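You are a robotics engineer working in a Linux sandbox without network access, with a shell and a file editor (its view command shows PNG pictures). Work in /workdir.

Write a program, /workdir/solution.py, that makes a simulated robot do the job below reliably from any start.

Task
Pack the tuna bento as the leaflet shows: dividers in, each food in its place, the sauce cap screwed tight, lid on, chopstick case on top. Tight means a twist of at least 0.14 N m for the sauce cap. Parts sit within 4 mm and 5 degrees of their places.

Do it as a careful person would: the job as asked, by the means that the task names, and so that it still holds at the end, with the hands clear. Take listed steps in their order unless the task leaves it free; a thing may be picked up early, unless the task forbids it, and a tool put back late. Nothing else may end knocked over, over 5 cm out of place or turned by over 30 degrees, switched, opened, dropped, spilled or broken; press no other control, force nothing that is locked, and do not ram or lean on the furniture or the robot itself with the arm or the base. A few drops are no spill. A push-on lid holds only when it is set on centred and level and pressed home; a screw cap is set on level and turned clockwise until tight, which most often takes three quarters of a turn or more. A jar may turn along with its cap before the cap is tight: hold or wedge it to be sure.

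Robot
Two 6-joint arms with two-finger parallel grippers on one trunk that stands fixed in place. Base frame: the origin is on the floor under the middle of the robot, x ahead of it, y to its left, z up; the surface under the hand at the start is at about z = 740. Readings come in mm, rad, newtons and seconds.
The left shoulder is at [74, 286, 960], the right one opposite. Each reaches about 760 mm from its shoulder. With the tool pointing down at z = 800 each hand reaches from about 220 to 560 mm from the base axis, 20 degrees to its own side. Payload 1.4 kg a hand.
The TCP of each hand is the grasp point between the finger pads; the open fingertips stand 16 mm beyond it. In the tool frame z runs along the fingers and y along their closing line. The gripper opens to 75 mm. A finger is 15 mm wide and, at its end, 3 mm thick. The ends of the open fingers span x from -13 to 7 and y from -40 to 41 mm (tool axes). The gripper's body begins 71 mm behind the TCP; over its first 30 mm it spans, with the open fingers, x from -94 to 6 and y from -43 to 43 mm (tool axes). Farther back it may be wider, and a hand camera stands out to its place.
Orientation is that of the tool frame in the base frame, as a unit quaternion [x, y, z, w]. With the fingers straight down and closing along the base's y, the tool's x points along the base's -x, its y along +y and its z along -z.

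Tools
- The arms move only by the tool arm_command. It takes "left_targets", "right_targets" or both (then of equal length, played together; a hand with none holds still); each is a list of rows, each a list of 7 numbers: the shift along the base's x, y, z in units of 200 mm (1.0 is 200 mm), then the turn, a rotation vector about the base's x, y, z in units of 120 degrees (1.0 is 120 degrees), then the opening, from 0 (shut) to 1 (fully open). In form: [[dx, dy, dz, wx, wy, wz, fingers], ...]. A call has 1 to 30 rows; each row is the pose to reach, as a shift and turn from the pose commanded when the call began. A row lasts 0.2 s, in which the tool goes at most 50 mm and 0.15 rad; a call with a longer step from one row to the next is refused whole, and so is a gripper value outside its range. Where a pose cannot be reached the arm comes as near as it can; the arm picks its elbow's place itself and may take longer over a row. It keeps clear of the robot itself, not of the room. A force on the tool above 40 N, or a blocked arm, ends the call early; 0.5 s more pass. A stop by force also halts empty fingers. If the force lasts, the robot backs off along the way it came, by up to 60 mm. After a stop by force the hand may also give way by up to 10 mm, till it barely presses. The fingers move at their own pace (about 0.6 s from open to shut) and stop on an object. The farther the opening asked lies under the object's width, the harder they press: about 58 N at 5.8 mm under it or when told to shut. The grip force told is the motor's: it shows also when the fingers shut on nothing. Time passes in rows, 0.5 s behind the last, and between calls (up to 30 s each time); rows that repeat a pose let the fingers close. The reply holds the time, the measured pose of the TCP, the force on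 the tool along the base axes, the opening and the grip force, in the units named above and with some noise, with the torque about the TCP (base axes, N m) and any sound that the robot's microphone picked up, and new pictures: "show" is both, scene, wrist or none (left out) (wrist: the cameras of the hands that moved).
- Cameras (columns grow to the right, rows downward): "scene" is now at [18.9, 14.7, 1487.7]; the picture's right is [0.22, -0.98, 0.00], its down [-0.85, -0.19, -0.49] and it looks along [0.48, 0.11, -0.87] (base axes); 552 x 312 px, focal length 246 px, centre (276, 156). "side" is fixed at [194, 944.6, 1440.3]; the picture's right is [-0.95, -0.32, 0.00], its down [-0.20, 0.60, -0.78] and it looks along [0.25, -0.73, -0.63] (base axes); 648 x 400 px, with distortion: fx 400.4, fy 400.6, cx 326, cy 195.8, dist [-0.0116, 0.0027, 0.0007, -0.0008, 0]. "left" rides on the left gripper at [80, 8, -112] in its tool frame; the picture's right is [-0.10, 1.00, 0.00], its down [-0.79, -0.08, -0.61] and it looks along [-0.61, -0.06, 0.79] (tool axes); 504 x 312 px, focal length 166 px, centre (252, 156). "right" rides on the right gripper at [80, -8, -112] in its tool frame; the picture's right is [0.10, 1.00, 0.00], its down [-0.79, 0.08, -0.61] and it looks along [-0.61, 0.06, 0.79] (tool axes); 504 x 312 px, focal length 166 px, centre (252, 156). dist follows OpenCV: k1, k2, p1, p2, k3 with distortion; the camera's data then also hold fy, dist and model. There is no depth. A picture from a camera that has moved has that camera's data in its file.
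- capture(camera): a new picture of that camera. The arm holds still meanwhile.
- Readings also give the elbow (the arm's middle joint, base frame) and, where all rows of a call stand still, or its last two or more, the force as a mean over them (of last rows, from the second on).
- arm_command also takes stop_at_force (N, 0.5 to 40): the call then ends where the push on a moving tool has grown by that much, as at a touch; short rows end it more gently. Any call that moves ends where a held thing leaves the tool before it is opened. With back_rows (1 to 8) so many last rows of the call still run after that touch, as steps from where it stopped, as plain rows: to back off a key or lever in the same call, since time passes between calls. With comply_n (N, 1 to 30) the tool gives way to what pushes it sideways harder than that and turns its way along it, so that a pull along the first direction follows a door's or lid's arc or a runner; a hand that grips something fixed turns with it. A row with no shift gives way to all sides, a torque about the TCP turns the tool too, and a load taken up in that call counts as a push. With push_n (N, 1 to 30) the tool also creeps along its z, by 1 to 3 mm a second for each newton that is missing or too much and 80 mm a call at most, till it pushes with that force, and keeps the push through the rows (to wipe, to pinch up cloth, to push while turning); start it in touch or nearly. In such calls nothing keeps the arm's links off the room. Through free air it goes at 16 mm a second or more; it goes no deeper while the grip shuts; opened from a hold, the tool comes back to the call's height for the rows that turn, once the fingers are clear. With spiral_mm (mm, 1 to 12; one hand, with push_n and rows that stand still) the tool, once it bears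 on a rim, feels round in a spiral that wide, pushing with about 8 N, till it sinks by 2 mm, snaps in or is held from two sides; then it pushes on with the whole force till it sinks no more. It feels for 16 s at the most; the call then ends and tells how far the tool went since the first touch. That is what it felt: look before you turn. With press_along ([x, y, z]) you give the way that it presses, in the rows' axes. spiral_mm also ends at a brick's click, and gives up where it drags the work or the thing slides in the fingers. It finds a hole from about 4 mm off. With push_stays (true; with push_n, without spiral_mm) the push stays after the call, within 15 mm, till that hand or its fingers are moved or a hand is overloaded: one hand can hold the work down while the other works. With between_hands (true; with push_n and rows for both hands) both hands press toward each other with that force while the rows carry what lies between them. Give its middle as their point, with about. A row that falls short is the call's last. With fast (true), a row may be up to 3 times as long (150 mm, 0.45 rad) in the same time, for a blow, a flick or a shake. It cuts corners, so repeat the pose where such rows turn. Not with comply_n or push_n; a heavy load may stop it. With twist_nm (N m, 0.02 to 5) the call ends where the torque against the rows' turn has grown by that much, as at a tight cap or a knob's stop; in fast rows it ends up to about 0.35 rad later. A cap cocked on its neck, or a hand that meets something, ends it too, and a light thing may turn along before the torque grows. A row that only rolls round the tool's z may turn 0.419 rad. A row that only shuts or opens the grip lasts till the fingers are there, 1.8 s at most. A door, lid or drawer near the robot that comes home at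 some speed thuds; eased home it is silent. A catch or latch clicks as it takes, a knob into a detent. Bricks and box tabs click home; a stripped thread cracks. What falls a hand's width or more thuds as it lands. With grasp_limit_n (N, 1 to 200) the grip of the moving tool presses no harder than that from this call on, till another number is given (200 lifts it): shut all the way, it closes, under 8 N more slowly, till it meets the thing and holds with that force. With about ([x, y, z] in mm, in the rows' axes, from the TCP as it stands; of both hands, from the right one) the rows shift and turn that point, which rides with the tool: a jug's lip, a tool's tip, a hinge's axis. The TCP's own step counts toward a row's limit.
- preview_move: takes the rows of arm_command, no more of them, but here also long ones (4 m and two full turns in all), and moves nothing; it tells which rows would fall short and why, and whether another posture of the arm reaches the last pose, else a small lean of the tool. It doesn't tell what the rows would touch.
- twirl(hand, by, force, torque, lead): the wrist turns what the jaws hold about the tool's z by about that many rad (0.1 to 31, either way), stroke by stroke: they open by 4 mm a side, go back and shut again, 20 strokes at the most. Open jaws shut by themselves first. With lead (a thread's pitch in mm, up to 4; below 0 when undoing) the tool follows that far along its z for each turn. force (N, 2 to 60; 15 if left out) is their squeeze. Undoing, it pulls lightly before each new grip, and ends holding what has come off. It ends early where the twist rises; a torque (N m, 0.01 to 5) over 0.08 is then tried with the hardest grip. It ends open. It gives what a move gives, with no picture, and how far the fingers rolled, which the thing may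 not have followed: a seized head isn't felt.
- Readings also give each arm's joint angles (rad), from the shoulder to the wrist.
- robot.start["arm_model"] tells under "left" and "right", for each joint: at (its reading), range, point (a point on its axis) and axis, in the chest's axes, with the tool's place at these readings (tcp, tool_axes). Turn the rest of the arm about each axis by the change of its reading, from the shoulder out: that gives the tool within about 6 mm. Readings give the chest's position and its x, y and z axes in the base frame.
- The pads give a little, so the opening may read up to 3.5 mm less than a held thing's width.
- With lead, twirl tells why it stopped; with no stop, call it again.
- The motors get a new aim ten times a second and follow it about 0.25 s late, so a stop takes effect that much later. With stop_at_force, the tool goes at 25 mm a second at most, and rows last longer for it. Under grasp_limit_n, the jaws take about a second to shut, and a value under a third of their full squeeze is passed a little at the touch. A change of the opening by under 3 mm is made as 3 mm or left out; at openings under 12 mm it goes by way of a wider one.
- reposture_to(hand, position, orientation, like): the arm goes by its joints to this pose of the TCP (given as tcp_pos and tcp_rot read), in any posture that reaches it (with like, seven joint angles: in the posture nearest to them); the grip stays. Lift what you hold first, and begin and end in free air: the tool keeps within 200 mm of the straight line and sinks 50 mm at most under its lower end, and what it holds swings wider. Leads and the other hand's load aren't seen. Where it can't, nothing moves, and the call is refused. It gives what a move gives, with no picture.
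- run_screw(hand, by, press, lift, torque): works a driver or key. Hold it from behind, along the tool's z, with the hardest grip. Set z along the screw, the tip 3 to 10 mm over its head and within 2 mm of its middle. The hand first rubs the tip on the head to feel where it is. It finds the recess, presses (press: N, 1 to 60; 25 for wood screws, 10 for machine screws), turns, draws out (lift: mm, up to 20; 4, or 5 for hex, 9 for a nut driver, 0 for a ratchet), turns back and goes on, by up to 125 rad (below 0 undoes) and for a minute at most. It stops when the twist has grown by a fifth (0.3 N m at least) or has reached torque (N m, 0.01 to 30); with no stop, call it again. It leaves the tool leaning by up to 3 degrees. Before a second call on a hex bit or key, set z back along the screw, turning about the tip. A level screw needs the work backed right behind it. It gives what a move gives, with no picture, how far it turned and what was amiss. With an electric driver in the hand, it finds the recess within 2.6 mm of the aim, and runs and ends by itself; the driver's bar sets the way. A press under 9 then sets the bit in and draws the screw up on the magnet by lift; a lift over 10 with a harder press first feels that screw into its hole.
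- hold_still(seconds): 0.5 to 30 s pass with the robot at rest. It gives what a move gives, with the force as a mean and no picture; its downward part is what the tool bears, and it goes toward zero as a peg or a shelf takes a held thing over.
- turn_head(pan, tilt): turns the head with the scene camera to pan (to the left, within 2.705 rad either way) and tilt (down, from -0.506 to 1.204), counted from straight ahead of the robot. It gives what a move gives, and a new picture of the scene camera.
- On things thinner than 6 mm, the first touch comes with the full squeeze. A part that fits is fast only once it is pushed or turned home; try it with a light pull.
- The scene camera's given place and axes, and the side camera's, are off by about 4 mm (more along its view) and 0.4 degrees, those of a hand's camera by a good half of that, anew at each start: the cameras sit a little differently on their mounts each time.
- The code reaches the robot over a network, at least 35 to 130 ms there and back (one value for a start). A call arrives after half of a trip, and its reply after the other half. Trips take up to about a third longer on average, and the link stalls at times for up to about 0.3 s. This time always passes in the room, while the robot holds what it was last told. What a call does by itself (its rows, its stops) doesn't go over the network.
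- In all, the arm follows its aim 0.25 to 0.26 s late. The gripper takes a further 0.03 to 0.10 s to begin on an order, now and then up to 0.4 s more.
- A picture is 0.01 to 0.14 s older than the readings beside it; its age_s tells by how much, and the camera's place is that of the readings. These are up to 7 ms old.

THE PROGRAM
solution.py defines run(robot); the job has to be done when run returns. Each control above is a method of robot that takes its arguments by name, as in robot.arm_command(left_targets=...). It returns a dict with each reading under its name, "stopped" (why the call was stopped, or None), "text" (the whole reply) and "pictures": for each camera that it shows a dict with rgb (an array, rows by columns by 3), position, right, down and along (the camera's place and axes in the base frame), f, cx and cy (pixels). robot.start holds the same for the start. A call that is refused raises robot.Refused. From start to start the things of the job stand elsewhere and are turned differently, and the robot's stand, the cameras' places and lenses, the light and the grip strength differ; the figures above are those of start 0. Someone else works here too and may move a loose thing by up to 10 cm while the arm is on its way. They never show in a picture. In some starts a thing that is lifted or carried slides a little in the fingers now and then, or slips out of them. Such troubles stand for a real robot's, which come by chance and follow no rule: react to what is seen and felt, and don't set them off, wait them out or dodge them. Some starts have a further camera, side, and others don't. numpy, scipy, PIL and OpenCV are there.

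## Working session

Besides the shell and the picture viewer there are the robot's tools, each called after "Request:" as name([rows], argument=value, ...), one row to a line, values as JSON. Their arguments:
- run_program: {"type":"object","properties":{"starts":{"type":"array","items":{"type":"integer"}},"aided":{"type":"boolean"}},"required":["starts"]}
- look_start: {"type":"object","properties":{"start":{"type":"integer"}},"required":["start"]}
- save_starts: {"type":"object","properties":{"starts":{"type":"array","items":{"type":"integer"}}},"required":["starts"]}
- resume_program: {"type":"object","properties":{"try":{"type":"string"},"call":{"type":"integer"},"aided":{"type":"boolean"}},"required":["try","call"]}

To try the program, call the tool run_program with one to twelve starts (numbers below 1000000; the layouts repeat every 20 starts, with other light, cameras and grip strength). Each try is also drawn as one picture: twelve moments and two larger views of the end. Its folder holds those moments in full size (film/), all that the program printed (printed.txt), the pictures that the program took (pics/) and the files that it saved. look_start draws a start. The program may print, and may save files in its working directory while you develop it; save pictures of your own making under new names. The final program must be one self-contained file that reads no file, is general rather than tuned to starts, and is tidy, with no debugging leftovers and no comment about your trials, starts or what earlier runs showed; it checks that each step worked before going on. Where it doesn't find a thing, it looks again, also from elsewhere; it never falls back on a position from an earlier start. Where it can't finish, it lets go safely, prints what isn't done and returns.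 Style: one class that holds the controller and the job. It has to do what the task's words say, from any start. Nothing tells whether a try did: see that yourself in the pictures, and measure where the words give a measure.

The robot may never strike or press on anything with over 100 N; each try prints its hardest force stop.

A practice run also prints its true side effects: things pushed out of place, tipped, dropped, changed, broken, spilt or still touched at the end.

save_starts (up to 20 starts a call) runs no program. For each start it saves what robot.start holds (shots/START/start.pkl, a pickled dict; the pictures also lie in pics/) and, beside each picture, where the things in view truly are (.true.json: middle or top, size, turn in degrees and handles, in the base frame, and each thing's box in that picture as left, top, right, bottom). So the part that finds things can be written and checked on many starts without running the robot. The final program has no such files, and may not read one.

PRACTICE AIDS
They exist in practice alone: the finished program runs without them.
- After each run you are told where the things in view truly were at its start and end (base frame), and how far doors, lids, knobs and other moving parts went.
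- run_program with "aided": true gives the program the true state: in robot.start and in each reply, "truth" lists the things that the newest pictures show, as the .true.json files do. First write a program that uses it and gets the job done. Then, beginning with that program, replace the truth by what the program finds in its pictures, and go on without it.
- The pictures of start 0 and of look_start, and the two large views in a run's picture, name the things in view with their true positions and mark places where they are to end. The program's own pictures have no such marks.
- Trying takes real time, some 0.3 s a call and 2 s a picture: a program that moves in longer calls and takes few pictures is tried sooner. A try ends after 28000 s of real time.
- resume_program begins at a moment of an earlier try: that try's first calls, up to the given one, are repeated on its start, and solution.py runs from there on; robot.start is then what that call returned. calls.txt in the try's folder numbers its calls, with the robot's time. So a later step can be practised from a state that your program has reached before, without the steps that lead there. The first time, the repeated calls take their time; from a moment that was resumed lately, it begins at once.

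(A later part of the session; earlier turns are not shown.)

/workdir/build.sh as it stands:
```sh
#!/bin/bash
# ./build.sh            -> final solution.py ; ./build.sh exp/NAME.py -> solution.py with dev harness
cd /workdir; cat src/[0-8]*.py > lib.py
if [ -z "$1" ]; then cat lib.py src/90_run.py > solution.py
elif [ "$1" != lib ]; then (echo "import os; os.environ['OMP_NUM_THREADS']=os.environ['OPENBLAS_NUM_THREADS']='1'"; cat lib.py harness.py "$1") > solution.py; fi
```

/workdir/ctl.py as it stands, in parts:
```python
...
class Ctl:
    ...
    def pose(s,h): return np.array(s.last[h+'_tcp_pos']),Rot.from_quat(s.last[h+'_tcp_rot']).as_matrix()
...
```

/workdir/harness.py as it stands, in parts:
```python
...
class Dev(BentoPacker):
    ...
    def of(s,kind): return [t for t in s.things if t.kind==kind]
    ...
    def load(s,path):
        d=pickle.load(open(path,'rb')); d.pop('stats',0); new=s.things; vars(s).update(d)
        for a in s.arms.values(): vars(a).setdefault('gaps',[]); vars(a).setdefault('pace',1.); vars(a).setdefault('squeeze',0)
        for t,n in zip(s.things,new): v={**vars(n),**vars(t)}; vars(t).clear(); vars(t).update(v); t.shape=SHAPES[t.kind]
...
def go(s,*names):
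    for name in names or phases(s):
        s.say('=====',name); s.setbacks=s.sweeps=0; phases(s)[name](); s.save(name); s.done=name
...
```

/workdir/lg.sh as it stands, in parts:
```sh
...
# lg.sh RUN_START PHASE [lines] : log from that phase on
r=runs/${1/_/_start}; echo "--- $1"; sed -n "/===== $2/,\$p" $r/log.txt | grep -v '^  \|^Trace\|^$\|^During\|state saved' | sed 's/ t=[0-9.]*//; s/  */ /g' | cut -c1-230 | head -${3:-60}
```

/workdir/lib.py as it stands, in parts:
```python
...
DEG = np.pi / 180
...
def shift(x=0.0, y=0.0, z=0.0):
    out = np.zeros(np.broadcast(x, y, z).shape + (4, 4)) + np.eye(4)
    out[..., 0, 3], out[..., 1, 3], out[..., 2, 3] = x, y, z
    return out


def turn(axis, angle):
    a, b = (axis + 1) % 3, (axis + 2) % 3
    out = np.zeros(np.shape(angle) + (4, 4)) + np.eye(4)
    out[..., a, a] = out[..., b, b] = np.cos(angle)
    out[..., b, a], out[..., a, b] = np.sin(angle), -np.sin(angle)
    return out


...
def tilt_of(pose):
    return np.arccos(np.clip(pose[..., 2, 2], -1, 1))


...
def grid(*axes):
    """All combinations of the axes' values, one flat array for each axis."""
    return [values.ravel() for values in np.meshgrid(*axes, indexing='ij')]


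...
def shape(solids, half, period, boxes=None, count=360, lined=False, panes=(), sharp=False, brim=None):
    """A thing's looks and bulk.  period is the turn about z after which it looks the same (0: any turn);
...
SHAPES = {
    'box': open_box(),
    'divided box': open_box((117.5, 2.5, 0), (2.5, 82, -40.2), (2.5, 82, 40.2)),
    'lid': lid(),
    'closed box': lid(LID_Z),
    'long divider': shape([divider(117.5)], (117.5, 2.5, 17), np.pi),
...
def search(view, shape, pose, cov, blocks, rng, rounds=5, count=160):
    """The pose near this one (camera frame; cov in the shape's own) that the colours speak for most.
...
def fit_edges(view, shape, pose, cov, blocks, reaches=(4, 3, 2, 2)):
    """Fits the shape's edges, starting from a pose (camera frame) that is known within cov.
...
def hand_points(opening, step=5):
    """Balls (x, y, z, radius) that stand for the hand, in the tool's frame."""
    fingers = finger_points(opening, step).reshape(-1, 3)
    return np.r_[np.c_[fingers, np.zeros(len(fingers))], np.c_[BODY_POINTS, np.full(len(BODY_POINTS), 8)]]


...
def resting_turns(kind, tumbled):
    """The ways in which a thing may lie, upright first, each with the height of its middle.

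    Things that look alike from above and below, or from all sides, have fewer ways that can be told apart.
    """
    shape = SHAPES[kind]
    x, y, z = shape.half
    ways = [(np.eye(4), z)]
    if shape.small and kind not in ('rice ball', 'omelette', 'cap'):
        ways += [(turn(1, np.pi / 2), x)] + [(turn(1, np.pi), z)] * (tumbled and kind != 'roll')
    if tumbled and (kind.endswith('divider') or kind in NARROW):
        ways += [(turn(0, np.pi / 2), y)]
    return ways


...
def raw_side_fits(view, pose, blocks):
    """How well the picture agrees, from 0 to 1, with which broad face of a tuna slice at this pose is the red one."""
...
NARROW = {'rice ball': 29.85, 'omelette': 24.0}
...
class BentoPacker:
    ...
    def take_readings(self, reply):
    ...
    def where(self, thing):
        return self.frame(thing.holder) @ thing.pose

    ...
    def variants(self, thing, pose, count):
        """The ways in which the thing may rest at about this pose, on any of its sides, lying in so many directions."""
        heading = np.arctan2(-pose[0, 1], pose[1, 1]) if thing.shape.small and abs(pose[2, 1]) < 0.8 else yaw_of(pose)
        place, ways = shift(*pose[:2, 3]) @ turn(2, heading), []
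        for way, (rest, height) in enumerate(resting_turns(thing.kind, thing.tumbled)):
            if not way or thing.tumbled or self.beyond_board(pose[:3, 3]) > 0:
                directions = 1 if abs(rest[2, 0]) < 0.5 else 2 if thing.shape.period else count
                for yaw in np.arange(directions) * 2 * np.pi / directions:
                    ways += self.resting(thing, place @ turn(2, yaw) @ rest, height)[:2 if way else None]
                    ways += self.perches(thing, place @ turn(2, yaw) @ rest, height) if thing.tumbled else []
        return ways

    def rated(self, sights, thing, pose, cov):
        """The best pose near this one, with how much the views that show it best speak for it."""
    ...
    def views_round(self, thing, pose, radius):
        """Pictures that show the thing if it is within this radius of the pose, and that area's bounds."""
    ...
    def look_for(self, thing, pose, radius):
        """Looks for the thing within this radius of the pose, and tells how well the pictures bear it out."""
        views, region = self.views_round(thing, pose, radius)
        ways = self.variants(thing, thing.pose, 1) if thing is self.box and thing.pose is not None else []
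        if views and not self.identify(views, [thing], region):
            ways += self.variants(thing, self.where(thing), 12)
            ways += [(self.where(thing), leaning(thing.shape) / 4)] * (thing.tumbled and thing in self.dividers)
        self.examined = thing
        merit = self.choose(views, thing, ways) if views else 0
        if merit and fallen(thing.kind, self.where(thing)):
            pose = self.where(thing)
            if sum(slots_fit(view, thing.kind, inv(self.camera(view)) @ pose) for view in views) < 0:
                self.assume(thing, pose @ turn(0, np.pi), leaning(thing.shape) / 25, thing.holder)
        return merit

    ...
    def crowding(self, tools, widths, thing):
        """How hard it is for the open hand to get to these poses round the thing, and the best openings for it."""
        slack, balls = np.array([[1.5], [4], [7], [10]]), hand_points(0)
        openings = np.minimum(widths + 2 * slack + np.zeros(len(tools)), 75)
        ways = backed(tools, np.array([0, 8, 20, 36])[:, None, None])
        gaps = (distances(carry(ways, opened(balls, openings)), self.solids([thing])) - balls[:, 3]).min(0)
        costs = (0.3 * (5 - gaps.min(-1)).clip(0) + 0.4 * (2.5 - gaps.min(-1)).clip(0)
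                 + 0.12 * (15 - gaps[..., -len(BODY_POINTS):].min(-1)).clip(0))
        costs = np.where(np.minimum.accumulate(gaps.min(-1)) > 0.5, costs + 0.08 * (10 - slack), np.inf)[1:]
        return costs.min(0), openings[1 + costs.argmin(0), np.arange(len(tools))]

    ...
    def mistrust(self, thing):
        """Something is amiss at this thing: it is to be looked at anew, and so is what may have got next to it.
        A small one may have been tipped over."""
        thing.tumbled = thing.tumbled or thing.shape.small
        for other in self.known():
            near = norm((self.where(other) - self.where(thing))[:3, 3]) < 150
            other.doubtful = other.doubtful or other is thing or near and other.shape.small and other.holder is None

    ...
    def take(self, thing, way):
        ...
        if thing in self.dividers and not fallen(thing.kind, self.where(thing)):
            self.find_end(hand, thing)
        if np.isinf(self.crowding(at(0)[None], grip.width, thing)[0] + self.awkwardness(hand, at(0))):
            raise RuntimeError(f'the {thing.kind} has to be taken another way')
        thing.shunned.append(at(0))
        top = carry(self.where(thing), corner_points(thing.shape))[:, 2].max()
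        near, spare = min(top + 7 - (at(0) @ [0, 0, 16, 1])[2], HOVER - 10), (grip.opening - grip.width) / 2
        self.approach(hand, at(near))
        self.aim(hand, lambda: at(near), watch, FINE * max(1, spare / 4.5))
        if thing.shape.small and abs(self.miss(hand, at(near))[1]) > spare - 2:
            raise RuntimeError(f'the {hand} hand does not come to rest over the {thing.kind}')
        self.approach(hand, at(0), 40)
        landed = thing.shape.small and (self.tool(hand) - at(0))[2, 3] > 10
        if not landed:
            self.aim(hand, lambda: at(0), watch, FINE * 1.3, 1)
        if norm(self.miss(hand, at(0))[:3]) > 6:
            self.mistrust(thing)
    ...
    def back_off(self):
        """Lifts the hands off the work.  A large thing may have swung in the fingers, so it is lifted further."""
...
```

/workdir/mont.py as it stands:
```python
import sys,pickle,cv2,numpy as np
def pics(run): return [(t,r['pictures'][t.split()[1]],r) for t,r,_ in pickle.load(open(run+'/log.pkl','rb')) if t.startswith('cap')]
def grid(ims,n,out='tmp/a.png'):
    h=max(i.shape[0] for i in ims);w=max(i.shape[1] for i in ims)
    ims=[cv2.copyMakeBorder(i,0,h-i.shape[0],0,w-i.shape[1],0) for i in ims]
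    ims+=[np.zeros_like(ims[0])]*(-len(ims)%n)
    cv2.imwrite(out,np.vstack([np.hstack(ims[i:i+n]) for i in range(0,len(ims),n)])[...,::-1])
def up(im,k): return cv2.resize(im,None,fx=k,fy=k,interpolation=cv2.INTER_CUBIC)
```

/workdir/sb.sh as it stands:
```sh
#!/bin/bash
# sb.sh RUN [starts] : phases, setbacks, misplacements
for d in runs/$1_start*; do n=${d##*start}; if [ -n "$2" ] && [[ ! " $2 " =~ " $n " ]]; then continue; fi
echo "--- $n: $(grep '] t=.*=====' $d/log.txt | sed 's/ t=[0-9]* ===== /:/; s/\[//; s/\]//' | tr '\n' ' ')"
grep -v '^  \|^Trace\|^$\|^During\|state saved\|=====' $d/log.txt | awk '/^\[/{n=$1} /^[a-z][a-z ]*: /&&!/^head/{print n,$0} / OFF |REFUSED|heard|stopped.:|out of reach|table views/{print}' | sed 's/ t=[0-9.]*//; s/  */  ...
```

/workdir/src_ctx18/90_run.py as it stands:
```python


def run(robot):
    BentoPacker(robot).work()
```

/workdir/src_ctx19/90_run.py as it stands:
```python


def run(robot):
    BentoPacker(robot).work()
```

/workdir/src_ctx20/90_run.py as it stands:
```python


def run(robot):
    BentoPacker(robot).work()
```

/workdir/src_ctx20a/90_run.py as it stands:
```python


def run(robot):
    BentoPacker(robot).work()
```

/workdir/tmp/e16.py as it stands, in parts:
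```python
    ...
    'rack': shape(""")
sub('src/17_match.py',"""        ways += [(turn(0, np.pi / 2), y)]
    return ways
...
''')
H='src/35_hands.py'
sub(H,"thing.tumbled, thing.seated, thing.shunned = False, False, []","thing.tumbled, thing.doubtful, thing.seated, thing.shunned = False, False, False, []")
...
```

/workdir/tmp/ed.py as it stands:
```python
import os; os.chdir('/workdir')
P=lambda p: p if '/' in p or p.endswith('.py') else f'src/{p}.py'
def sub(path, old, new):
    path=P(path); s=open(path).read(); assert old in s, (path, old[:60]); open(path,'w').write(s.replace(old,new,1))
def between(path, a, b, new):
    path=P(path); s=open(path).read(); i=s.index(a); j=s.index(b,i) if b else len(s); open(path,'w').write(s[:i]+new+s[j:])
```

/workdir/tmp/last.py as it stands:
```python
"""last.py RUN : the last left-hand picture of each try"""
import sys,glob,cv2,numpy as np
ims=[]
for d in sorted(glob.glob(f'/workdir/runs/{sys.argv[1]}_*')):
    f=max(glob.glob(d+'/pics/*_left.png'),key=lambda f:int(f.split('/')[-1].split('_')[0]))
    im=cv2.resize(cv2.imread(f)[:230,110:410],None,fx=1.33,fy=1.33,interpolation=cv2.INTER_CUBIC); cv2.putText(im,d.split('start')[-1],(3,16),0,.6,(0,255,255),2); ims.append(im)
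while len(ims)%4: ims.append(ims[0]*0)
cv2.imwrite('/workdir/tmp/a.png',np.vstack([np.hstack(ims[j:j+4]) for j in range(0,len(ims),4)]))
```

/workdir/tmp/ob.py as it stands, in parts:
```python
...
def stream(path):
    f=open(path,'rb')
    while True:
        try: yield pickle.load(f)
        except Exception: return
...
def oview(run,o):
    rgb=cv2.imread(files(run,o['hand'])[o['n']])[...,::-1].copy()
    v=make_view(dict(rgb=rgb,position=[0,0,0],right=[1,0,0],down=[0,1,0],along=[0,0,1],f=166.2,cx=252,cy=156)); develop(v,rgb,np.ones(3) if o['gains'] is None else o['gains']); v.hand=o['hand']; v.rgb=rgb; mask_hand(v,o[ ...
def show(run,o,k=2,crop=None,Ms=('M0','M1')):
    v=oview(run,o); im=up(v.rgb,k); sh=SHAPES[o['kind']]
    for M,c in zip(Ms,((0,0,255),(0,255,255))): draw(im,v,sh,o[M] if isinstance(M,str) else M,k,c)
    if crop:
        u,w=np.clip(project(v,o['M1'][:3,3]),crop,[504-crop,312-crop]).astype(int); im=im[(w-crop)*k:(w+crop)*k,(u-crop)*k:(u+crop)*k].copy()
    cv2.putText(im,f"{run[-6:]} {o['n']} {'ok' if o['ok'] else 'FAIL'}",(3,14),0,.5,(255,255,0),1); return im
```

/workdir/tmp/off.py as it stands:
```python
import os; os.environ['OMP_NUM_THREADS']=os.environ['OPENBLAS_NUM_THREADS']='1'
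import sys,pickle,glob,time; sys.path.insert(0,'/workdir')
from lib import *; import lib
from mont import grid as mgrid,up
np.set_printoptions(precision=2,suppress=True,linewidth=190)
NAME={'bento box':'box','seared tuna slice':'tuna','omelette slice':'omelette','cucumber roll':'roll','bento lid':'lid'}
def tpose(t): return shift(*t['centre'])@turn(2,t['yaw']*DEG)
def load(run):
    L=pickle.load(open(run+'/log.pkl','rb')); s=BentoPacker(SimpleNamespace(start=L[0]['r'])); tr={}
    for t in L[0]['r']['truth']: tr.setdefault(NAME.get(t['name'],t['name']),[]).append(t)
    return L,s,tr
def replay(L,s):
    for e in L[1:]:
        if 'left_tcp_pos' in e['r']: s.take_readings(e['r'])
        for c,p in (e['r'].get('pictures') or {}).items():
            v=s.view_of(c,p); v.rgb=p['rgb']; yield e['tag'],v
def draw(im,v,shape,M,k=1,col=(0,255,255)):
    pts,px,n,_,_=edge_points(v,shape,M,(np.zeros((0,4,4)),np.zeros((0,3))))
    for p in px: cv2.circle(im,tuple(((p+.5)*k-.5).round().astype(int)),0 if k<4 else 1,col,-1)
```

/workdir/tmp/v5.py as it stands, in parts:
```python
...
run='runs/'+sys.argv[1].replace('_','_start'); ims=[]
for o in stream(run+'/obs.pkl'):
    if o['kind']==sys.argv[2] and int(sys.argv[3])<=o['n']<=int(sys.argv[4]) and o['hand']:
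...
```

View /workdir/tmp/a.png

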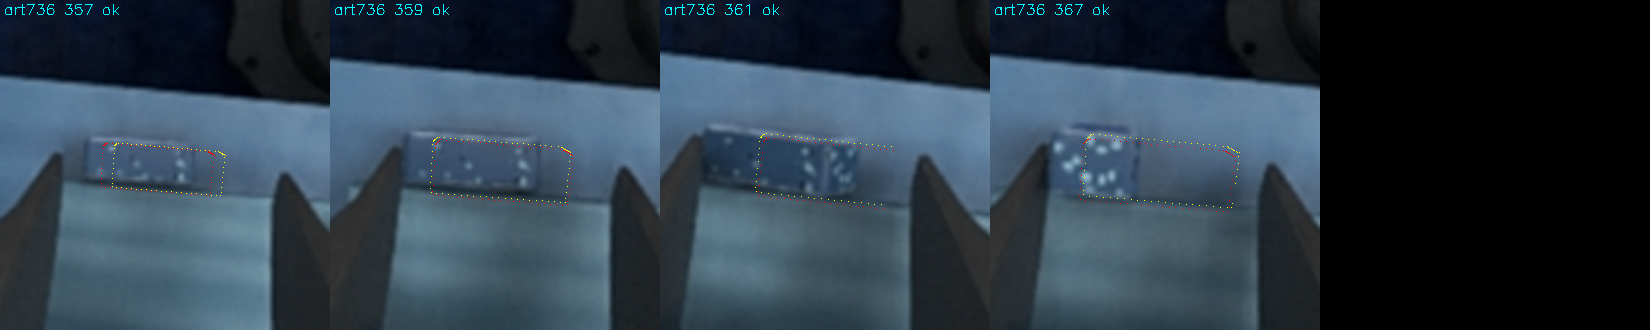

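```bash
cd /workdir/tmp; cat > e1.py <<'EOF'
from ed import *
sub('17_match', "if tumbled and (kind.endswith('divider') or kind in NARROW):", "if tumbled and (kind.endswith('divider') or kind in (*NARROW, 'tuna')):")
sub('27_find', "                directions = 1 if abs(rest[2, 0]) < 0.5 else 2 if thing.shape.period else count\n",
"""                sided = abs(rest[2, 0]) > 0.5 or thing.kind == 'tuna' and abs(rest[2, 1]) > 0.5
                directions = 1 if not sided else 2 if thing.shape.period else count
""")
sub('35_hands', '''        """How hard it is for the open hand to get to these poses round the thing, and the best openings for it."""
        slack, balls = np.array([[1.5], [4], [7], [10]]), hand_points(0)
''', '''        """How hard it is for the open hand to get to these poses round the thing, and the best openings for it.
        A tuna slice on its side hardly shows against wood, so the hand opens wider for it."""
        faint = thing.kind == 'tuna' and tilt_of(self.where(thing)) > 1
        slack, balls = np.array([[1.5], [4], [7], [10], [14.5]])[:5 if faint else 4], hand_points(0)
''')
sub('35_hands', "costs + 0.08 * (10 - slack), np.inf)[1:]", "costs + 0.08 * (slack[-1] - slack), np.inf)[1:]")
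sub('35_hands', "FINE * max(1, spare / 4.5))", "FINE * np.clip(spare / 4.5, 1, 2.2))")
EOF
python e1.py; cd ..; sed -i "s/vars(a).setdefault('squeeze',0)/vars(a).setdefault('squeeze',0); vars(a).setdefault('stop','')/" harness.py; cat > exp/o2.py <<'EOF'
def experiment(s):
    s.load('/workdir/runs/070_start736/fan.state'); s.quiet=True
    if s.robot.start['t']>open('/workdir/runs/070_start736/fan.stamp').read().__class__.__len__('')+eval(open('/workdir/runs/070_start736/fan.stamp').read())[0]+1:
        for a in s.arms.values(): a.command=None
        s.take_readings(s.robot.start)
        s.mistrust(min(s.of('tuna'),key=lambda t:norm(s.where(t)[:2,3]-[222,-378]))); s.back_off()
    go(s,'tuna')
EOF
./build.sh exp/o2.py; awk 'length>120' lib.py | head
```

```text
(no output)
```

Request:
resume_program(try="070_start736", call=398)

```text
start 736: the program ran to its end; ended at 2111 s after 373 calls; force stops 0; side effects: none; picture: runs/071_start736/film.png
truly, at the start (base frame, mm): bento box middle [520.0, 48.0, 777.0], turned -112.0 degrees; long divider middle [343.0, 20.0, 767.0], turned -90.0 degrees; bento lid middle [396.0, 412.0, 761.0], turned -96.0 degrees; short divider middle [305.0, 20.0, 767.0], turned -90.0 degrees; short divider middle [267.0, 20.0, 767.0], turned -90.0 degrees; rice ball middle [562.0, -166.0, 764.0], turned -125.0 degrees; omelette slice middle [480.0, -277.0, 761.0], turned 84.0 degrees; cucumber roll middle [442.0, -201.0, 762.0], turned -15.0 degrees; rice ball middle [589.0, -358.0, 760.0], turned -62.0 degrees; omelette slice middle [510.0, -365.0, 761.0], turned -90.0 degrees; cucumber roll middle [258.0, -274.0, 762.0], turned -25.0 degrees; seared tuna slice middle [228.0, -378.0, 751.0],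 turned -179.0 degrees; seared tuna slice middle [421.0, -321.0, 758.0], turned -69.0 degrees; seared tuna slice middle [405.0, -375.0, 758.0], turned -65.0 degrees; bean cup middle [225.0, -215.0, 758.0], turned 17.0 degrees; ginger cup middle [346.0, -155.0, 763.0], turned 117.0 degrees
truly, at the end (base frame, mm): bento box middle [456.0, 293.0, 777.0], turned -90.0 degrees; long divider middle [457.0, 293.0, 777.0], turned -90.0 degrees; bento lid middle [390.0, 593.0, 751.0], turned 180.0 degrees; short divider middle [457.0, 334.0, 777.0], turned 0.0 degrees; short divider middle [457.0, 253.0, 777.0], turned 0.0 degrees; rice ball middle [562.0, -166.0, 764.0], turned -125.0 degrees; omelette slice middle [480.0, -277.0, 761.0], turned 84.0 degrees; cucumber roll middle [442.0, -201.0, 762.0], turned -15.0 degrees; rice ball middle [590.0, -358.0, 760.0], turned -62.0 degrees; omelette slice middle [510.0, -365.0, 761.0], turned -90.0 degrees; cucumber roll middle [258.0, -274.0, 762.0], turned -25.0 degrees; seared tuna slice middle [226.0, -371.0, 762.0], turned -90.0 degrees; seared tuna slice middle [421.0, -321.0, 758.0], turned -69.0 degrees; seared tuna slice middle [405.0, -375.0, 758.0], turned -65.0 degrees; bean cup middle [224.0, -215.0, 758.0], turned 16.0 degrees; ginger cup middle [346.0, -155.0, 763.0], turned 117.0 degrees
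[373] t=2111 done dividers KeyError: 'too many setbacks' real 1618 cpu 804
```

```bash
cd /workdir; cp final_ctx20.py solution.py; grep -v 'see \|setback\|^  \|^Trace\|^$\|^During' runs/071_start736/log.txt | sed 's/ t=[0-9.]*//; s/  */ /g' | cut -c1-140 | head -24
```

```text
[2] ===== tuna
[6] look for tuna [ 222.3 -378. 751.4] 30 from 2 0.27 tilt 90
[16] look for tuna [ 214.8 -398.2 748. ] 30 from 12 0.28 tilt 111
[18] look for tuna [ 139.5 -271.3 751.1] 30 from 16 0.30 tilt 90
[18] table views
[47] look for tuna [403.2 475.3 755. ] 30 from 42 0.17 tilt 106
[52] look for tuna [ 226.2 -268.3 751.1] 30 from 47 0.15 tilt 123
[56] look for tuna [ 226.6 -184.6 769.8] 30 from 52 0.38 tilt 87
[62] look for tuna [571.1 307.8 765.7] 30 from 56 0.38 tilt 89
[68] look for roll [ 251.6 -278.8 762.2] 30 from 62 0.58 tilt 0
[68] PICK tuna left [561.2 288.4 815.1] tilt 89 tool tilt 3 askew 2 open 45/16 cost 0.2/0.4 -> [347.2 13. 761.2] yaw -90 tilt 90
[105] grasp miss [-0.6 0.5 0.9 -0.3 0.1 0.1] width 44.5 force 0.1
placing the tuna: the fingers did not close on the tuna as they should
[111] look for tuna [559.8 286.6 814.6] 30 from 106 0.35 tilt 180
[122] look for tuna [538.3 214.4 790. ] 30 from 117 0.51 tilt 90
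[122] PICK tuna left [556.1 247.4 761.1] tilt 90 tool tilt 0 askew 2 open 45/16 cost 2.3/2.6 -> [347.2 13. 761. ] yaw 110 tilt 90
placing the tuna: the tuna has to be taken another way
[128] PICK tuna left [557.3 245.8 761. ] tilt 90 tool tilt 9 askew 0 open 45/16 cost 2.4/2.6 -> [347.2 13. 761.3] yaw -11 tilt 90
placing the tuna: the tuna has to be taken another way
placing the tuna: no hand can take the tuna
[137] look for tuna [558.6 244.8 761. ] 30 from 132 0.45 tilt 90
[137] PICK tuna left [552.5 220.8 769.7] tilt 90 tool tilt 8 askew 0 open 45/16 cost 0.5/0.6 -> [347.2 13. 761. ] yaw 90 tilt 90
[157] grasp miss [ 0.2 0.2 -0.4 -0. 0.2 -0.2] width 8.4 force 1.6
placing the tuna: the tuna slipped out of the fingers
```

```bash
cd /workdir; cat > tmp/v6.py <<'EOF'
"""v6.py RUN_S KIND FROM TO : the best-rated overlays of the observations"""
from ob import *
run='runs/'+sys.argv[1].replace('_','_start'); O=[o for o in stream(run+'/obs.pkl') if o['kind']==sys.argv[2] and int(sys.argv[3])<=o['n']<=int(sys.argv[4]) and o['hand']]
ims=[]
for n in sorted({o['n'] for o in O}):
    L=[o for o in O if o['n']==n]; up_=lambda o:int(np.argmax(abs((o['cam']@o['M1'])[2,:3])))
    for ax in range(3):
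        S=[o for o in L if up_(o)==ax]
        if S:
            o=max(S,key=lambda o:(o['ok'],o['stats'][1])); ims.append(show(run,o,3,45)); print(n,'up','xyz'[ax],len(S),np.round(o['ok'],2),np.round(o['stats'],2),(o['cam']@o['M1'])[:3,3].round(0))
ims=ims[:12]
while len(ims)%6: ims.append(ims[0]*0)
cv2.imwrite('tmp/a.png',np.vstack([np.hstack(ims[j:j+6]) for j in range(0,len(ims),6)]))
EOF
sed -i 's/im=up(v.rgb,k); sh=/im=up(v.rgb[...,::-1].copy(),k); sh=/' tmp/ob.py; grep -n "def up" -A2 tmp/off.py | head -4; python tmp/v6.py 071_736 tuna 2 16
```

```text
4 up x 4 0 [0.46 0.35] [ 216. -402.  751.]
4 up y 8 0.36 [0.58 0.54] [ 217. -398.  762.]
4 up z 14 0.32 [0.44 0.44] [ 217. -402.  748.]
6 up x 7 0.34 [0.34 0.53] [ 222. -399.  755.]
6 up y 8 0.37 [0.28 0.5 ] [ 216. -397.  762.]
6 up z 11 0.4 [0.31 0.56] [ 219. -404.  755.]
14 up x 10 0.35 [0.45 0.56] [ 219. -368.  753.]
14 up y 5 0.34 [0.48 0.6 ] [ 218. -371.  758.]
14 up z 11 0.42 [0.52 0.6 ] [ 220. -369.  748.]
16 up x 13 0.44 [0.53 0.77] [ 219. -369.  751.]
16 up y 5 0.3 [0.39 0.48] [ 209. -372.  756.]
16 up z 8 0.28 [0.38 0.51] [ 217. -372.  759.]
```

View /workdir/tmp/a.png

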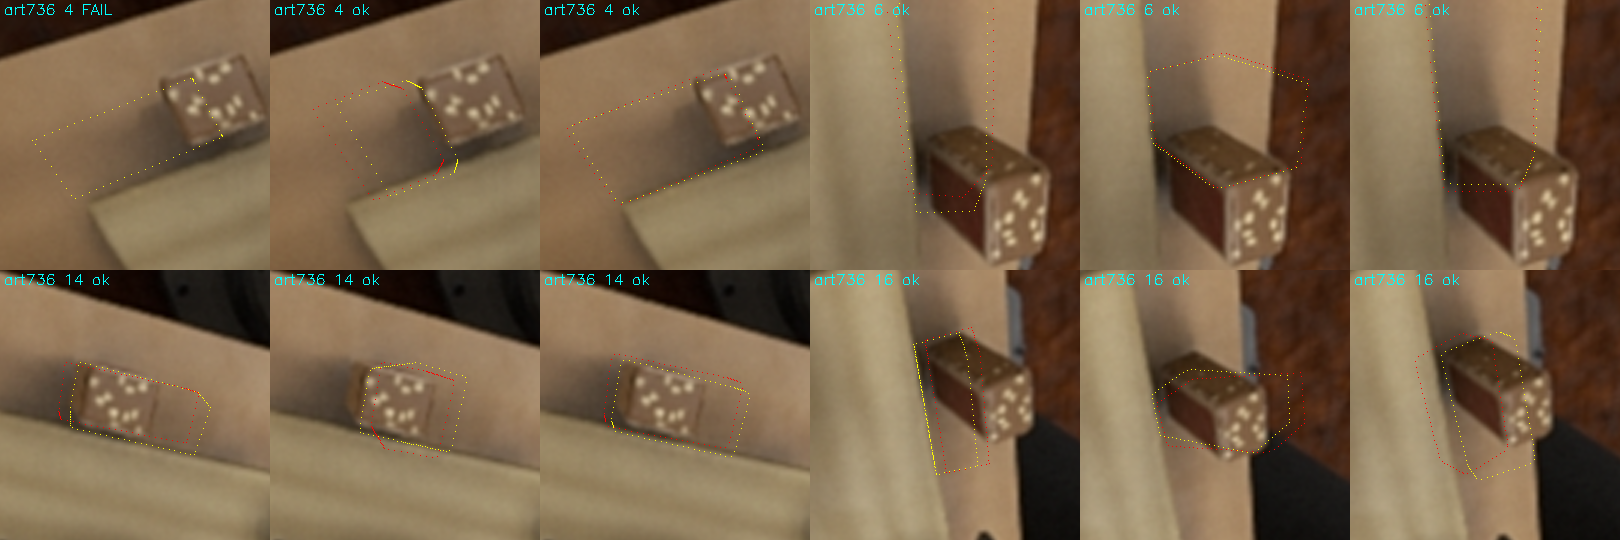

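```bash
cd /workdir; ./build.sh lib; cat > tmp/t7.py <<'EOF'
from ob import *
import time
run='runs/071_start736'; O={}
for o in stream(run+'/obs.pkl'):
    if o['kind']=='tuna' and o['n']<=16 and o['hand']: O.setdefault(o['n'],o)
sh=SHAPES['tuna']; rng=np.random.default_rng(0); V={n:oview(run,o) for n,o in O.items()}
s=SimpleNamespace(rng=rng,lid=None); th=SimpleNamespace(kind='tuna',shape=sh)
spread=lambda pose,*a:BentoPacker.spread(s,th,pose,*a)
for pair in ((4,6),(14,16)):
    sights=[(V[n],inv(O[n]['cam']),O[n]['blocks']) for n in pair]; R=[]; t0=time.time()
    for name,rest,h,yaws in (('end',turn(0,np.pi/2),22,range(0,360,90)),('side',turn(1,np.pi/2),11,(0,180)),('flat',np.eye(4),8,(0,))):
        for dx,dy in zip(*grid([-10,0,10],[-20,-10,0,10,20])):
            for yaw in yaws:
                P=shift(222+dx,-378+dy,740+h)@turn(2,(yaw+1)*DEG)@rest
                r=BentoPacker.rated(s,sights,th,P,spread(P,4.7,.7,.01,.2)); R.append((r.merit,name,yaw,r.pose[:3,3].round(0),round(r.share,2),round(r.outline,2),r.pose))
    R.sort(key=lambda r:-r[0]); print(pair,'time %.0f'%(time.time()-t0))
    for name in ('end','side','flat'):
        for r in [r for r in R if r[1]==name][:3 if name=='end' else 1]:
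            f=[fit_edges(v,sh,search(v,sh,c@r[-1],spread(r[-1],2,.7,.01,.1),b,rng,3)[0],4*spread(r[-1],3,.7,.01,.1),b,(3,2,2)) for v,c,b in sights]
            print('  %.0f'%r[0],*r[1:6],[round(x[2],2) for x in f],[round(raw_side_fits(v,x[0],b),2) for x,(v,c,b) in zip(f,sights)])
EOF
python tmp/t7.py
```

```text
(4, 6) time 7
  118 end 270 [ 214. -377.  762.] 0.51 0.77 [np.float64(0.75), np.float64(0.72)] [np.float64(1.0), np.float64(0.33)]
  113 end 270 [ 218. -365.  762.] 0.52 0.63 [np.float64(0.44), np.float64(0.41)] [np.float64(1.0), np.float64(1.0)]
  101 end 180 [ 215. -377.  762.] 0.47 0.73 [np.float64(0.42), np.float64(0.72)] [np.float64(1.0), np.float64(1.0)]
  138 side 180 [ 220. -368.  751.] 0.53 0.55 [np.float64(0.51), np.float64(0.45)] [np.float64(1.0), np.float64(1.0)]
  55 flat 0 [ 215. -415.  748.] -0.51 0.17 [np.float64(0.25), np.float64(0.28)] [np.float64(0.0), 1.0]
(14, 16) time 7
  107 end 270 [ 215. -379.  762.] 0.52 0.63 [np.float64(0.58), np.float64(0.64)] [np.float64(1.0), np.float64(0.28)]
  102 end 180 [ 216. -379.  762.] 0.45 0.75 [np.float64(0.44), np.float64(0.51)] [np.float64(1.0), np.float64(1.0)]
  87 end 180 [ 217. -388.  762.] 0.54 0.49 [np.float64(0.21), np.float64(0.46)] [np.float64(1.0), np.float64(1.0)]
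  157 side 180 [ 216. -366.  751.] 0.56 0.59 [np.float64(0.28), np.float64(0.56)] [np.float64(1.0), np.float64(1.0)]
  26 flat 0 [ 215. -383.  748.] -0.3 0.24 [np.float64(0.16), np.float64(0.21)] [np.float64(0.0), np.float64(0.0)]
```

```bash
cd /workdir/tmp; cat > e1.py <<'EOF'
from ed import *
sub('27_find', """                sided = abs(rest[2, 0]) > 0.5 or thing.kind == 'tuna' and abs(rest[2, 1]) > 0.5
                directions = 1 if not sided else 2 if thing.shape.period else count
""", """                directions = 1 if abs(rest[2, 0]) < 0.5 else 2 if thing.shape.period else count
                if thing.kind == 'tuna' and abs(rest[2, 1]) > 0.5:
                    directions = 4
""")
sub('27_find', '''        """Looks for the thing within this radius of the pose, and tells how well the pictures bear it out."""
        views, region = self.views_round(thing, pose, radius)
        ways = self.variants(thing, thing.pose, 1) if thing is self.box and thing.pose is not None else []
''', '''        """Looks for the thing within this radius of the pose, and tells how well the pictures bear it out.
        The box, and tuna that has tumbled, are also tried right where they were: their colours may mislead."""
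        views, region = self.views_round(thing, pose, radius)
        misleading = thing is self.box or thing.kind == 'tuna' and thing.tumbled
        ways = self.variants(thing, self.where(thing), 1) if misleading and thing.pose is not None else []
''')
EOF
python e1.py; cd ..; sed -i 's/^def experiment(s):/LIMIT=2\ndef experiment(s):/' exp/o2.py; ./build.sh exp/o2.py; awk 'length>120' lib.py | head -3
```

```text
(no output)
```

Request:
resume_program(try="070_start736", call=398)

```text
start 736: the program ran to its end; ended at 1009 s after 171 calls; force stops 0; side effects: none; picture: runs/072_start736/film.png
truly, at the start (base frame, mm): bento box middle [520.0, 48.0, 777.0], turned -112.0 degrees; long divider middle [343.0, 20.0, 767.0], turned -90.0 degrees; bento lid middle [396.0, 412.0, 761.0], turned -96.0 degrees; short divider middle [305.0, 20.0, 767.0], turned -90.0 degrees; short divider middle [267.0, 20.0, 767.0], turned -90.0 degrees; rice ball middle [562.0, -166.0, 764.0], turned -125.0 degrees; omelette slice middle [480.0, -277.0, 761.0], turned 84.0 degrees; cucumber roll middle [442.0, -201.0, 762.0], turned -15.0 degrees; rice ball middle [589.0, -358.0, 760.0], turned -62.0 degrees; omelette slice middle [510.0, -365.0, 761.0], turned -90.0 degrees; cucumber roll middle [258.0, -274.0, 762.0], turned -25.0 degrees; seared tuna slice middle [228.0, -378.0, 751.0], turned -179.0 degrees; seared tuna slice middle [421.0, -321.0, 758.0], turned -69.0 degrees; seared tuna slice middle [405.0, -375.0, 758.0], turned -65.0 degrees; bean cup middle [225.0, -215.0, 758.0], turned 17.0 degrees; ginger cup middle [346.0, -155.0, 763.0], turned 117.0 degrees
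truly, at the end (base frame, mm): bento box middle [459.0, 293.0, 777.0], turned -90.0 degrees; long divider middle [459.0, 293.0, 777.0], turned -90.0 degrees; bento lid middle [390.0, 593.0, 751.0], turned 180.0 degrees; short divider middle [459.0, 333.0, 777.0], turned 0.0 degrees; short divider middle [459.0, 253.0, 777.0], turned 0.0 degrees; rice ball middle [562.0, -166.0, 764.0], turned -125.0 degrees; omelette slice middle [480.0, -277.0, 761.0], turned 84.0 degrees; cucumber roll middle [442.0, -201.0, 762.0], turned -15.0 degrees; rice ball middle [590.0, -358.0, 760.0], turned -62.0 degrees; omelette slice middle [510.0, -365.0, 761.0], turned -90.0 degrees; cucumber roll middle [258.0, -274.0, 762.0], turned -25.0 degrees; seared tuna slice middle [502.0, 317.0, 768.0], turned -90.0 degrees; seared tuna slice middle [501.0, 270.0, 768.0], turned 90.0 degrees; seared tuna slice middle [502.0, 294.0, 768.0], turned 90.0 degrees; bean cup middle [224.0, -215.0, 758.0], turned 16.0 degrees; ginger cup middle [346.0, -155.0, 763.0], turned 117.0 degrees
[171] t=1009 done tuna  real 296 cpu 41
```

```bash
cd /workdir; rm -f runs/07[12]_*/*.stamp; grep 'look for\|PICK\|placing\|SITS\|OFF' runs/072_start736/log.txt | sed 's/ t=[0-9.]*//; s/  */ /g' | cut -c1-125 | head -9; ./sb.sh 070 "734 738 739 743 746 747" | grep -v "REFUSED\|torque\|table views\|left the tool" | sed 's/ 0:survey.*//' | cut -c1-90; grep 'case' runs/070_start731/log.txt | tail -4 | cut -c1-120
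```

```text
[6] look for tuna [ 222.3 -378. 751.4] 30 from 2 0.42 tilt 90
[10] look for roll [ 251.6 -278.8 762.2] 30 from 6 0.60 tilt 0
[10] PICK tuna right [ 216.6 -377.7 762. ] tilt 90 tool tilt 33 askew 0 open 51/22 cost 2.1/3.5 -> [347.2 13. 762.4] yaw -150
[34] look for tuna [347.1 11.8 758. ] 30 from 28 0.60 tilt 0
[34] PICK tuna left [347.7 10.6 757.9] tilt 0 tool tilt 0 askew 0 open 64/44 cost 0.1/0.9 -> [511.1 306.4 768. ] yaw 89 tilt 
[58] SITS tuna [0.3 0.5 0. ] yaw -0.4 tilt 0.0 
[58] PICK tuna right [ 413.4 -330.2 758.3] tilt 0 tool tilt 0 askew 0 open 42/22 cost 0.1/0.1 -> [347.2 13. 758. ] yaw 50 til
[83] PICK tuna left [346.7 12.8 758. ] tilt 0 tool tilt 0 askew 0 open 64/44 cost 0.1/0.9 -> [509.7 256.9 767.9] yaw -91 tilt
[114] SITS tuna [-1.8 -0.9 0. ] yaw 0.5 tilt 0.0 
--- 734:
--- 738:
[271] tuna: the tuna is not where it was
[529] OFF rice ball [ 2.8 -1.1 0. ] yaw 0.0 tilt 0.0 
[531] OFF rice ball [ 2.7 -0.8 -0. ] yaw 0.1 tilt 0.0 
[576] OFF rice ball [ 3.9 -0.7 -0. ] yaw 0.0 tilt 0.0 
[578] OFF rice ball [ 4. -0.5 0. ] yaw -0.4 tilt 0.0 
[678] OFF ginger cup [-3.6 0.2 0. ] yaw 0.0 tilt 0.0 
[680] OFF ginger cup [-3.7 0.2 0. ] yaw 0.0 tilt 0.0 
[767] arm_command {'left hand out of reach, approached as far as the arm can': "row 12 (ro
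[797] OFF roll [ 2.2 -4.5 0. ] yaw 0.0 tilt 0.0 
[799] OFF roll [ 2.3 -4.6 -0. ] yaw 0.0 tilt 0.0 
[862] OFF roll [ 3.7 -2.2 0. ] yaw -0.0 tilt 0.0 
[868] OFF roll [ 3.7 -2. 0. ] yaw -0.0 tilt 0.0 
--- 739:
[594] OFF rice ball [ 4.6 -0.2 -0. ] yaw -1.0 tilt 0.0 
[596] OFF rice ball [ 4.8 -0.4 0. ] yaw 0.6 tilt 0.0 
--- 743:
[324] OFF tuna [3.5 0.6 0. ] yaw 0.2 tilt 0.0 
[326] OFF tuna [ 3.3 0.5 -0. ] yaw -0.1 tilt 0.0 
[372] OFF tuna [ 3.4 0.9 -0. ] yaw 0.4 tilt 0.0 
[374] OFF tuna [3.4 0.8 0. ] yaw 0.2 tilt 0.0 
[774] OFF rice ball [3.8 2.4 0. ] yaw -1.2 tilt 0.0 
[776] OFF rice ball [3.7 1.6 0. ] yaw -3.6 tilt 0.0 
[871] OFF rice ball [0.5 4.9 0. ] yaw 1.6 tilt 0.0 
[877] OFF rice ball [0.5 4.9 0. ] yaw 2.5 tilt 0.0 
[1032] OFF ginger cup [-1.4 -2.8 -0. ] yaw 0.0 tilt 0.0 
[1034] OFF ginger cup [-1.5 -3. 0. ] yaw 0.0 tilt 0.0 
--- 746:
[601] rice ball: the rice ball has to be taken another way
[802] roll: the roll slipped out of the fingers
[1212] OFF case [ 1.3 -0. -0. ] yaw -0.1 tilt 0.1 doubt 
[1220] OFF case [-1. -1.5 6.9] yaw 0.7 tilt 1.5 
[1245] OFF case [ 0.6 0.6 -0.1] yaw -0.3 tilt 0.1 doubt 
--- 747:
[258] OFF tuna [3.6 1.4 0. ] yaw 0.0 tilt 0.0 
[260] OFF tuna [3.4 1.4 0. ] yaw -0.0 tilt 0.0 
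[541] OFF rice ball [ 3.1 -0.4 0. ] yaw -0.8 tilt 0.0 
[543] OFF rice ball [2.9 0.1 0. ] yaw -1.1 tilt 0.0 
[753] OFF bean cup [-2.8 -0.7 0. ] yaw -0.0 tilt 0.0 
[757] OFF bean cup [-2.9 -0.7 0. ] yaw -0.0 tilt 0.0 
[1048] OFF tuna [ 4.2 -0.8 0. ] yaw -4.8 tilt 0.0 
[1052] OFF tuna [ 1.9 -0.8 0. ] yaw -4.0 tilt 0.0 
[1072] OFF tuna [ 4.3 -1. 0. ] yaw -4.7 tilt 0.0 
[1112] OFF tuna [ 1.6 -1.1 0. ] yaw -4.3 tilt 0.0 
[1157] OFF tuna [-0.1 -1. 0. ] yaw -5.2 tilt 0.0 
[1159] OFF tuna [-0.1 -1. 0. ] yaw -5.3 tilt 0.0 
[1204] OFF tuna [-1.2 3.2 -0. ] yaw 2.9 tilt 0.0 
[1224] OFF tuna [-1. 3. 0.] yaw 2.8 tilt 0.0 
[1277] lid: the lid slipped out of the fingers
[1350] OFF case [-3.6 -0.3 -0.3] yaw 0.6 tilt 0.9 
[1352] OFF case [-3.9 -0.4 1.2] yaw 0.5 tilt 1.7 
[1355] case: the case is not where it was
[1363] OFF case [-3.2 -0.5 3.1] yaw -0.0 tilt 0.6 
[1323] t=2243 PICK case left [308.7 364.7 759.5] tilt 0 tool tilt 0 askew 0 open 42/22 cost 0.5/0.5 -> [476.6 418.5 818.
[1354] t=2298 OFF case [ 2.8 -0.8  2.9] yaw 0.6 tilt 0.8  
[1356] t=2300 SITS case [ 0.9 -0.9  3.8] yaw 0.6 tilt 1.9  
[1356] t=2300 state saved case
```

```bash
cd /workdir; ./build.sh; cp solution.py final_ctx21.py; rm -rf src_ctx21; cp -r src src_ctx21; python -m pyflakes solution.py 2>&1 | head -5; python -c "
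import ast;ast.parse(open('solution.py').read())"; diff final_ctx20.py solution.py | grep '^>' | cut -c1-130; grep -n "open(\|truth\|pickle" solution.py | head
```

```text
python3.13: No module named pyflakes
>     if tumbled and (kind.endswith('divider') or kind in (*NARROW, 'tuna')):
>                                            stop='', rows=np.arange(36) + 36 * k)
>             arm.command, arm.stop = dense[first + len(tools) - 1], reply['stopped'] or ''
>     def follow(self, hand, path, opening=None, **options):
>         return self.play(hand, commands + commands[-1:] * 2, opening, **options)
>                 if thing.kind == 'tuna' and abs(rest[2, 1]) > 0.5:
>                     directions = 4
>         """Looks for the thing within this radius of the pose, and tells how well the pictures bear it out.
>         The box, and tuna that has tumbled, are also tried right where they were: their colours may mislead."""
>         misleading = thing is self.box or thing.kind == 'tuna' and thing.tumbled
>         ways = self.variants(thing, self.where(thing), 1) if misleading and thing.pose is not None else []
>     def slide(self, hand, tool, speed=60):
>         """Moves the tool straight to this pose, at about so many mm a second; returns whether it got there.
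>         It goes on if a lightly held food is reported lost, but is still felt between the pads."""
>         for _ in range(8):
>             if arm.command is None:
>                 self.regain_command(hand)
>             path = self.joints_for(hand, straight(true_tool(hand, arm.goal, arm.slack, arm.errors), tool, speed / 5))
>             if joint_margin(path[-1]) < -0.01:
>                 return False
>             if self.follow(hand, np.clip(path, JOINT_LOW, JOINT_HIGH)):
>                 return True
>             if 'left the tool' not in arm.stop:
>                 break
>         return False
>         """How hard it is for the open hand to get to these poses round the thing, and the best openings for it.
>         A tuna slice on its side hardly shows against wood, so the hand opens wider for it."""
>         faint = thing.kind == 'tuna' and tilt_of(self.where(thing)) > 1
>         slack, balls = np.array([[1.5], [4], [7], [10], [14.5]])[:5 if faint else 4], hand_points(0)
>         costs = np.where(np.minimum.accumulate(gaps.min(-1)) > 0.5, costs + 0.08 * (slack[-1] - slack), np.inf)[1:]
>         costs += (self.beyond_board(spots) + 60).clip(0) / 30
>         """Something is amiss at this thing: it is to be looked at anew, and so is what may have got next to it.
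>         A small one may have been tipped over."""
>         thing.tumbled = thing.tumbled or thing.shape.small
>         near, spare = min(top + 7 - (at(0) @ [0, 0, 16, 1])[2], HOVER - 10), (grip.opening - grip.width) / 2
>         self.aim(hand, lambda: at(near), watch, FINE * np.clip(spare / 4.5, 1, 2.2))
>         if thing.shape.small and abs(self.miss(hand, at(near))[1]) > spare - 2:
>             raise RuntimeError(f'the {hand} hand does not come to rest over the {thing.kind}')
>         landed = thing.shape.small and (self.tool(hand) - at(0))[2, 3] > 10
>         if not landed:
>             self.aim(hand, lambda: at(0), watch, FINE * 1.3, 1)
```

```bash
cd /workdir && ./build.sh && cmp solution.py final_ctx21.py && wc solution.py && python tmp/last.py 070 && ls runs | tail -5
```

```text
  2789  19343 157707 solution.py
070_start743
070_start746
070_start747
071_start736
072_start736
```

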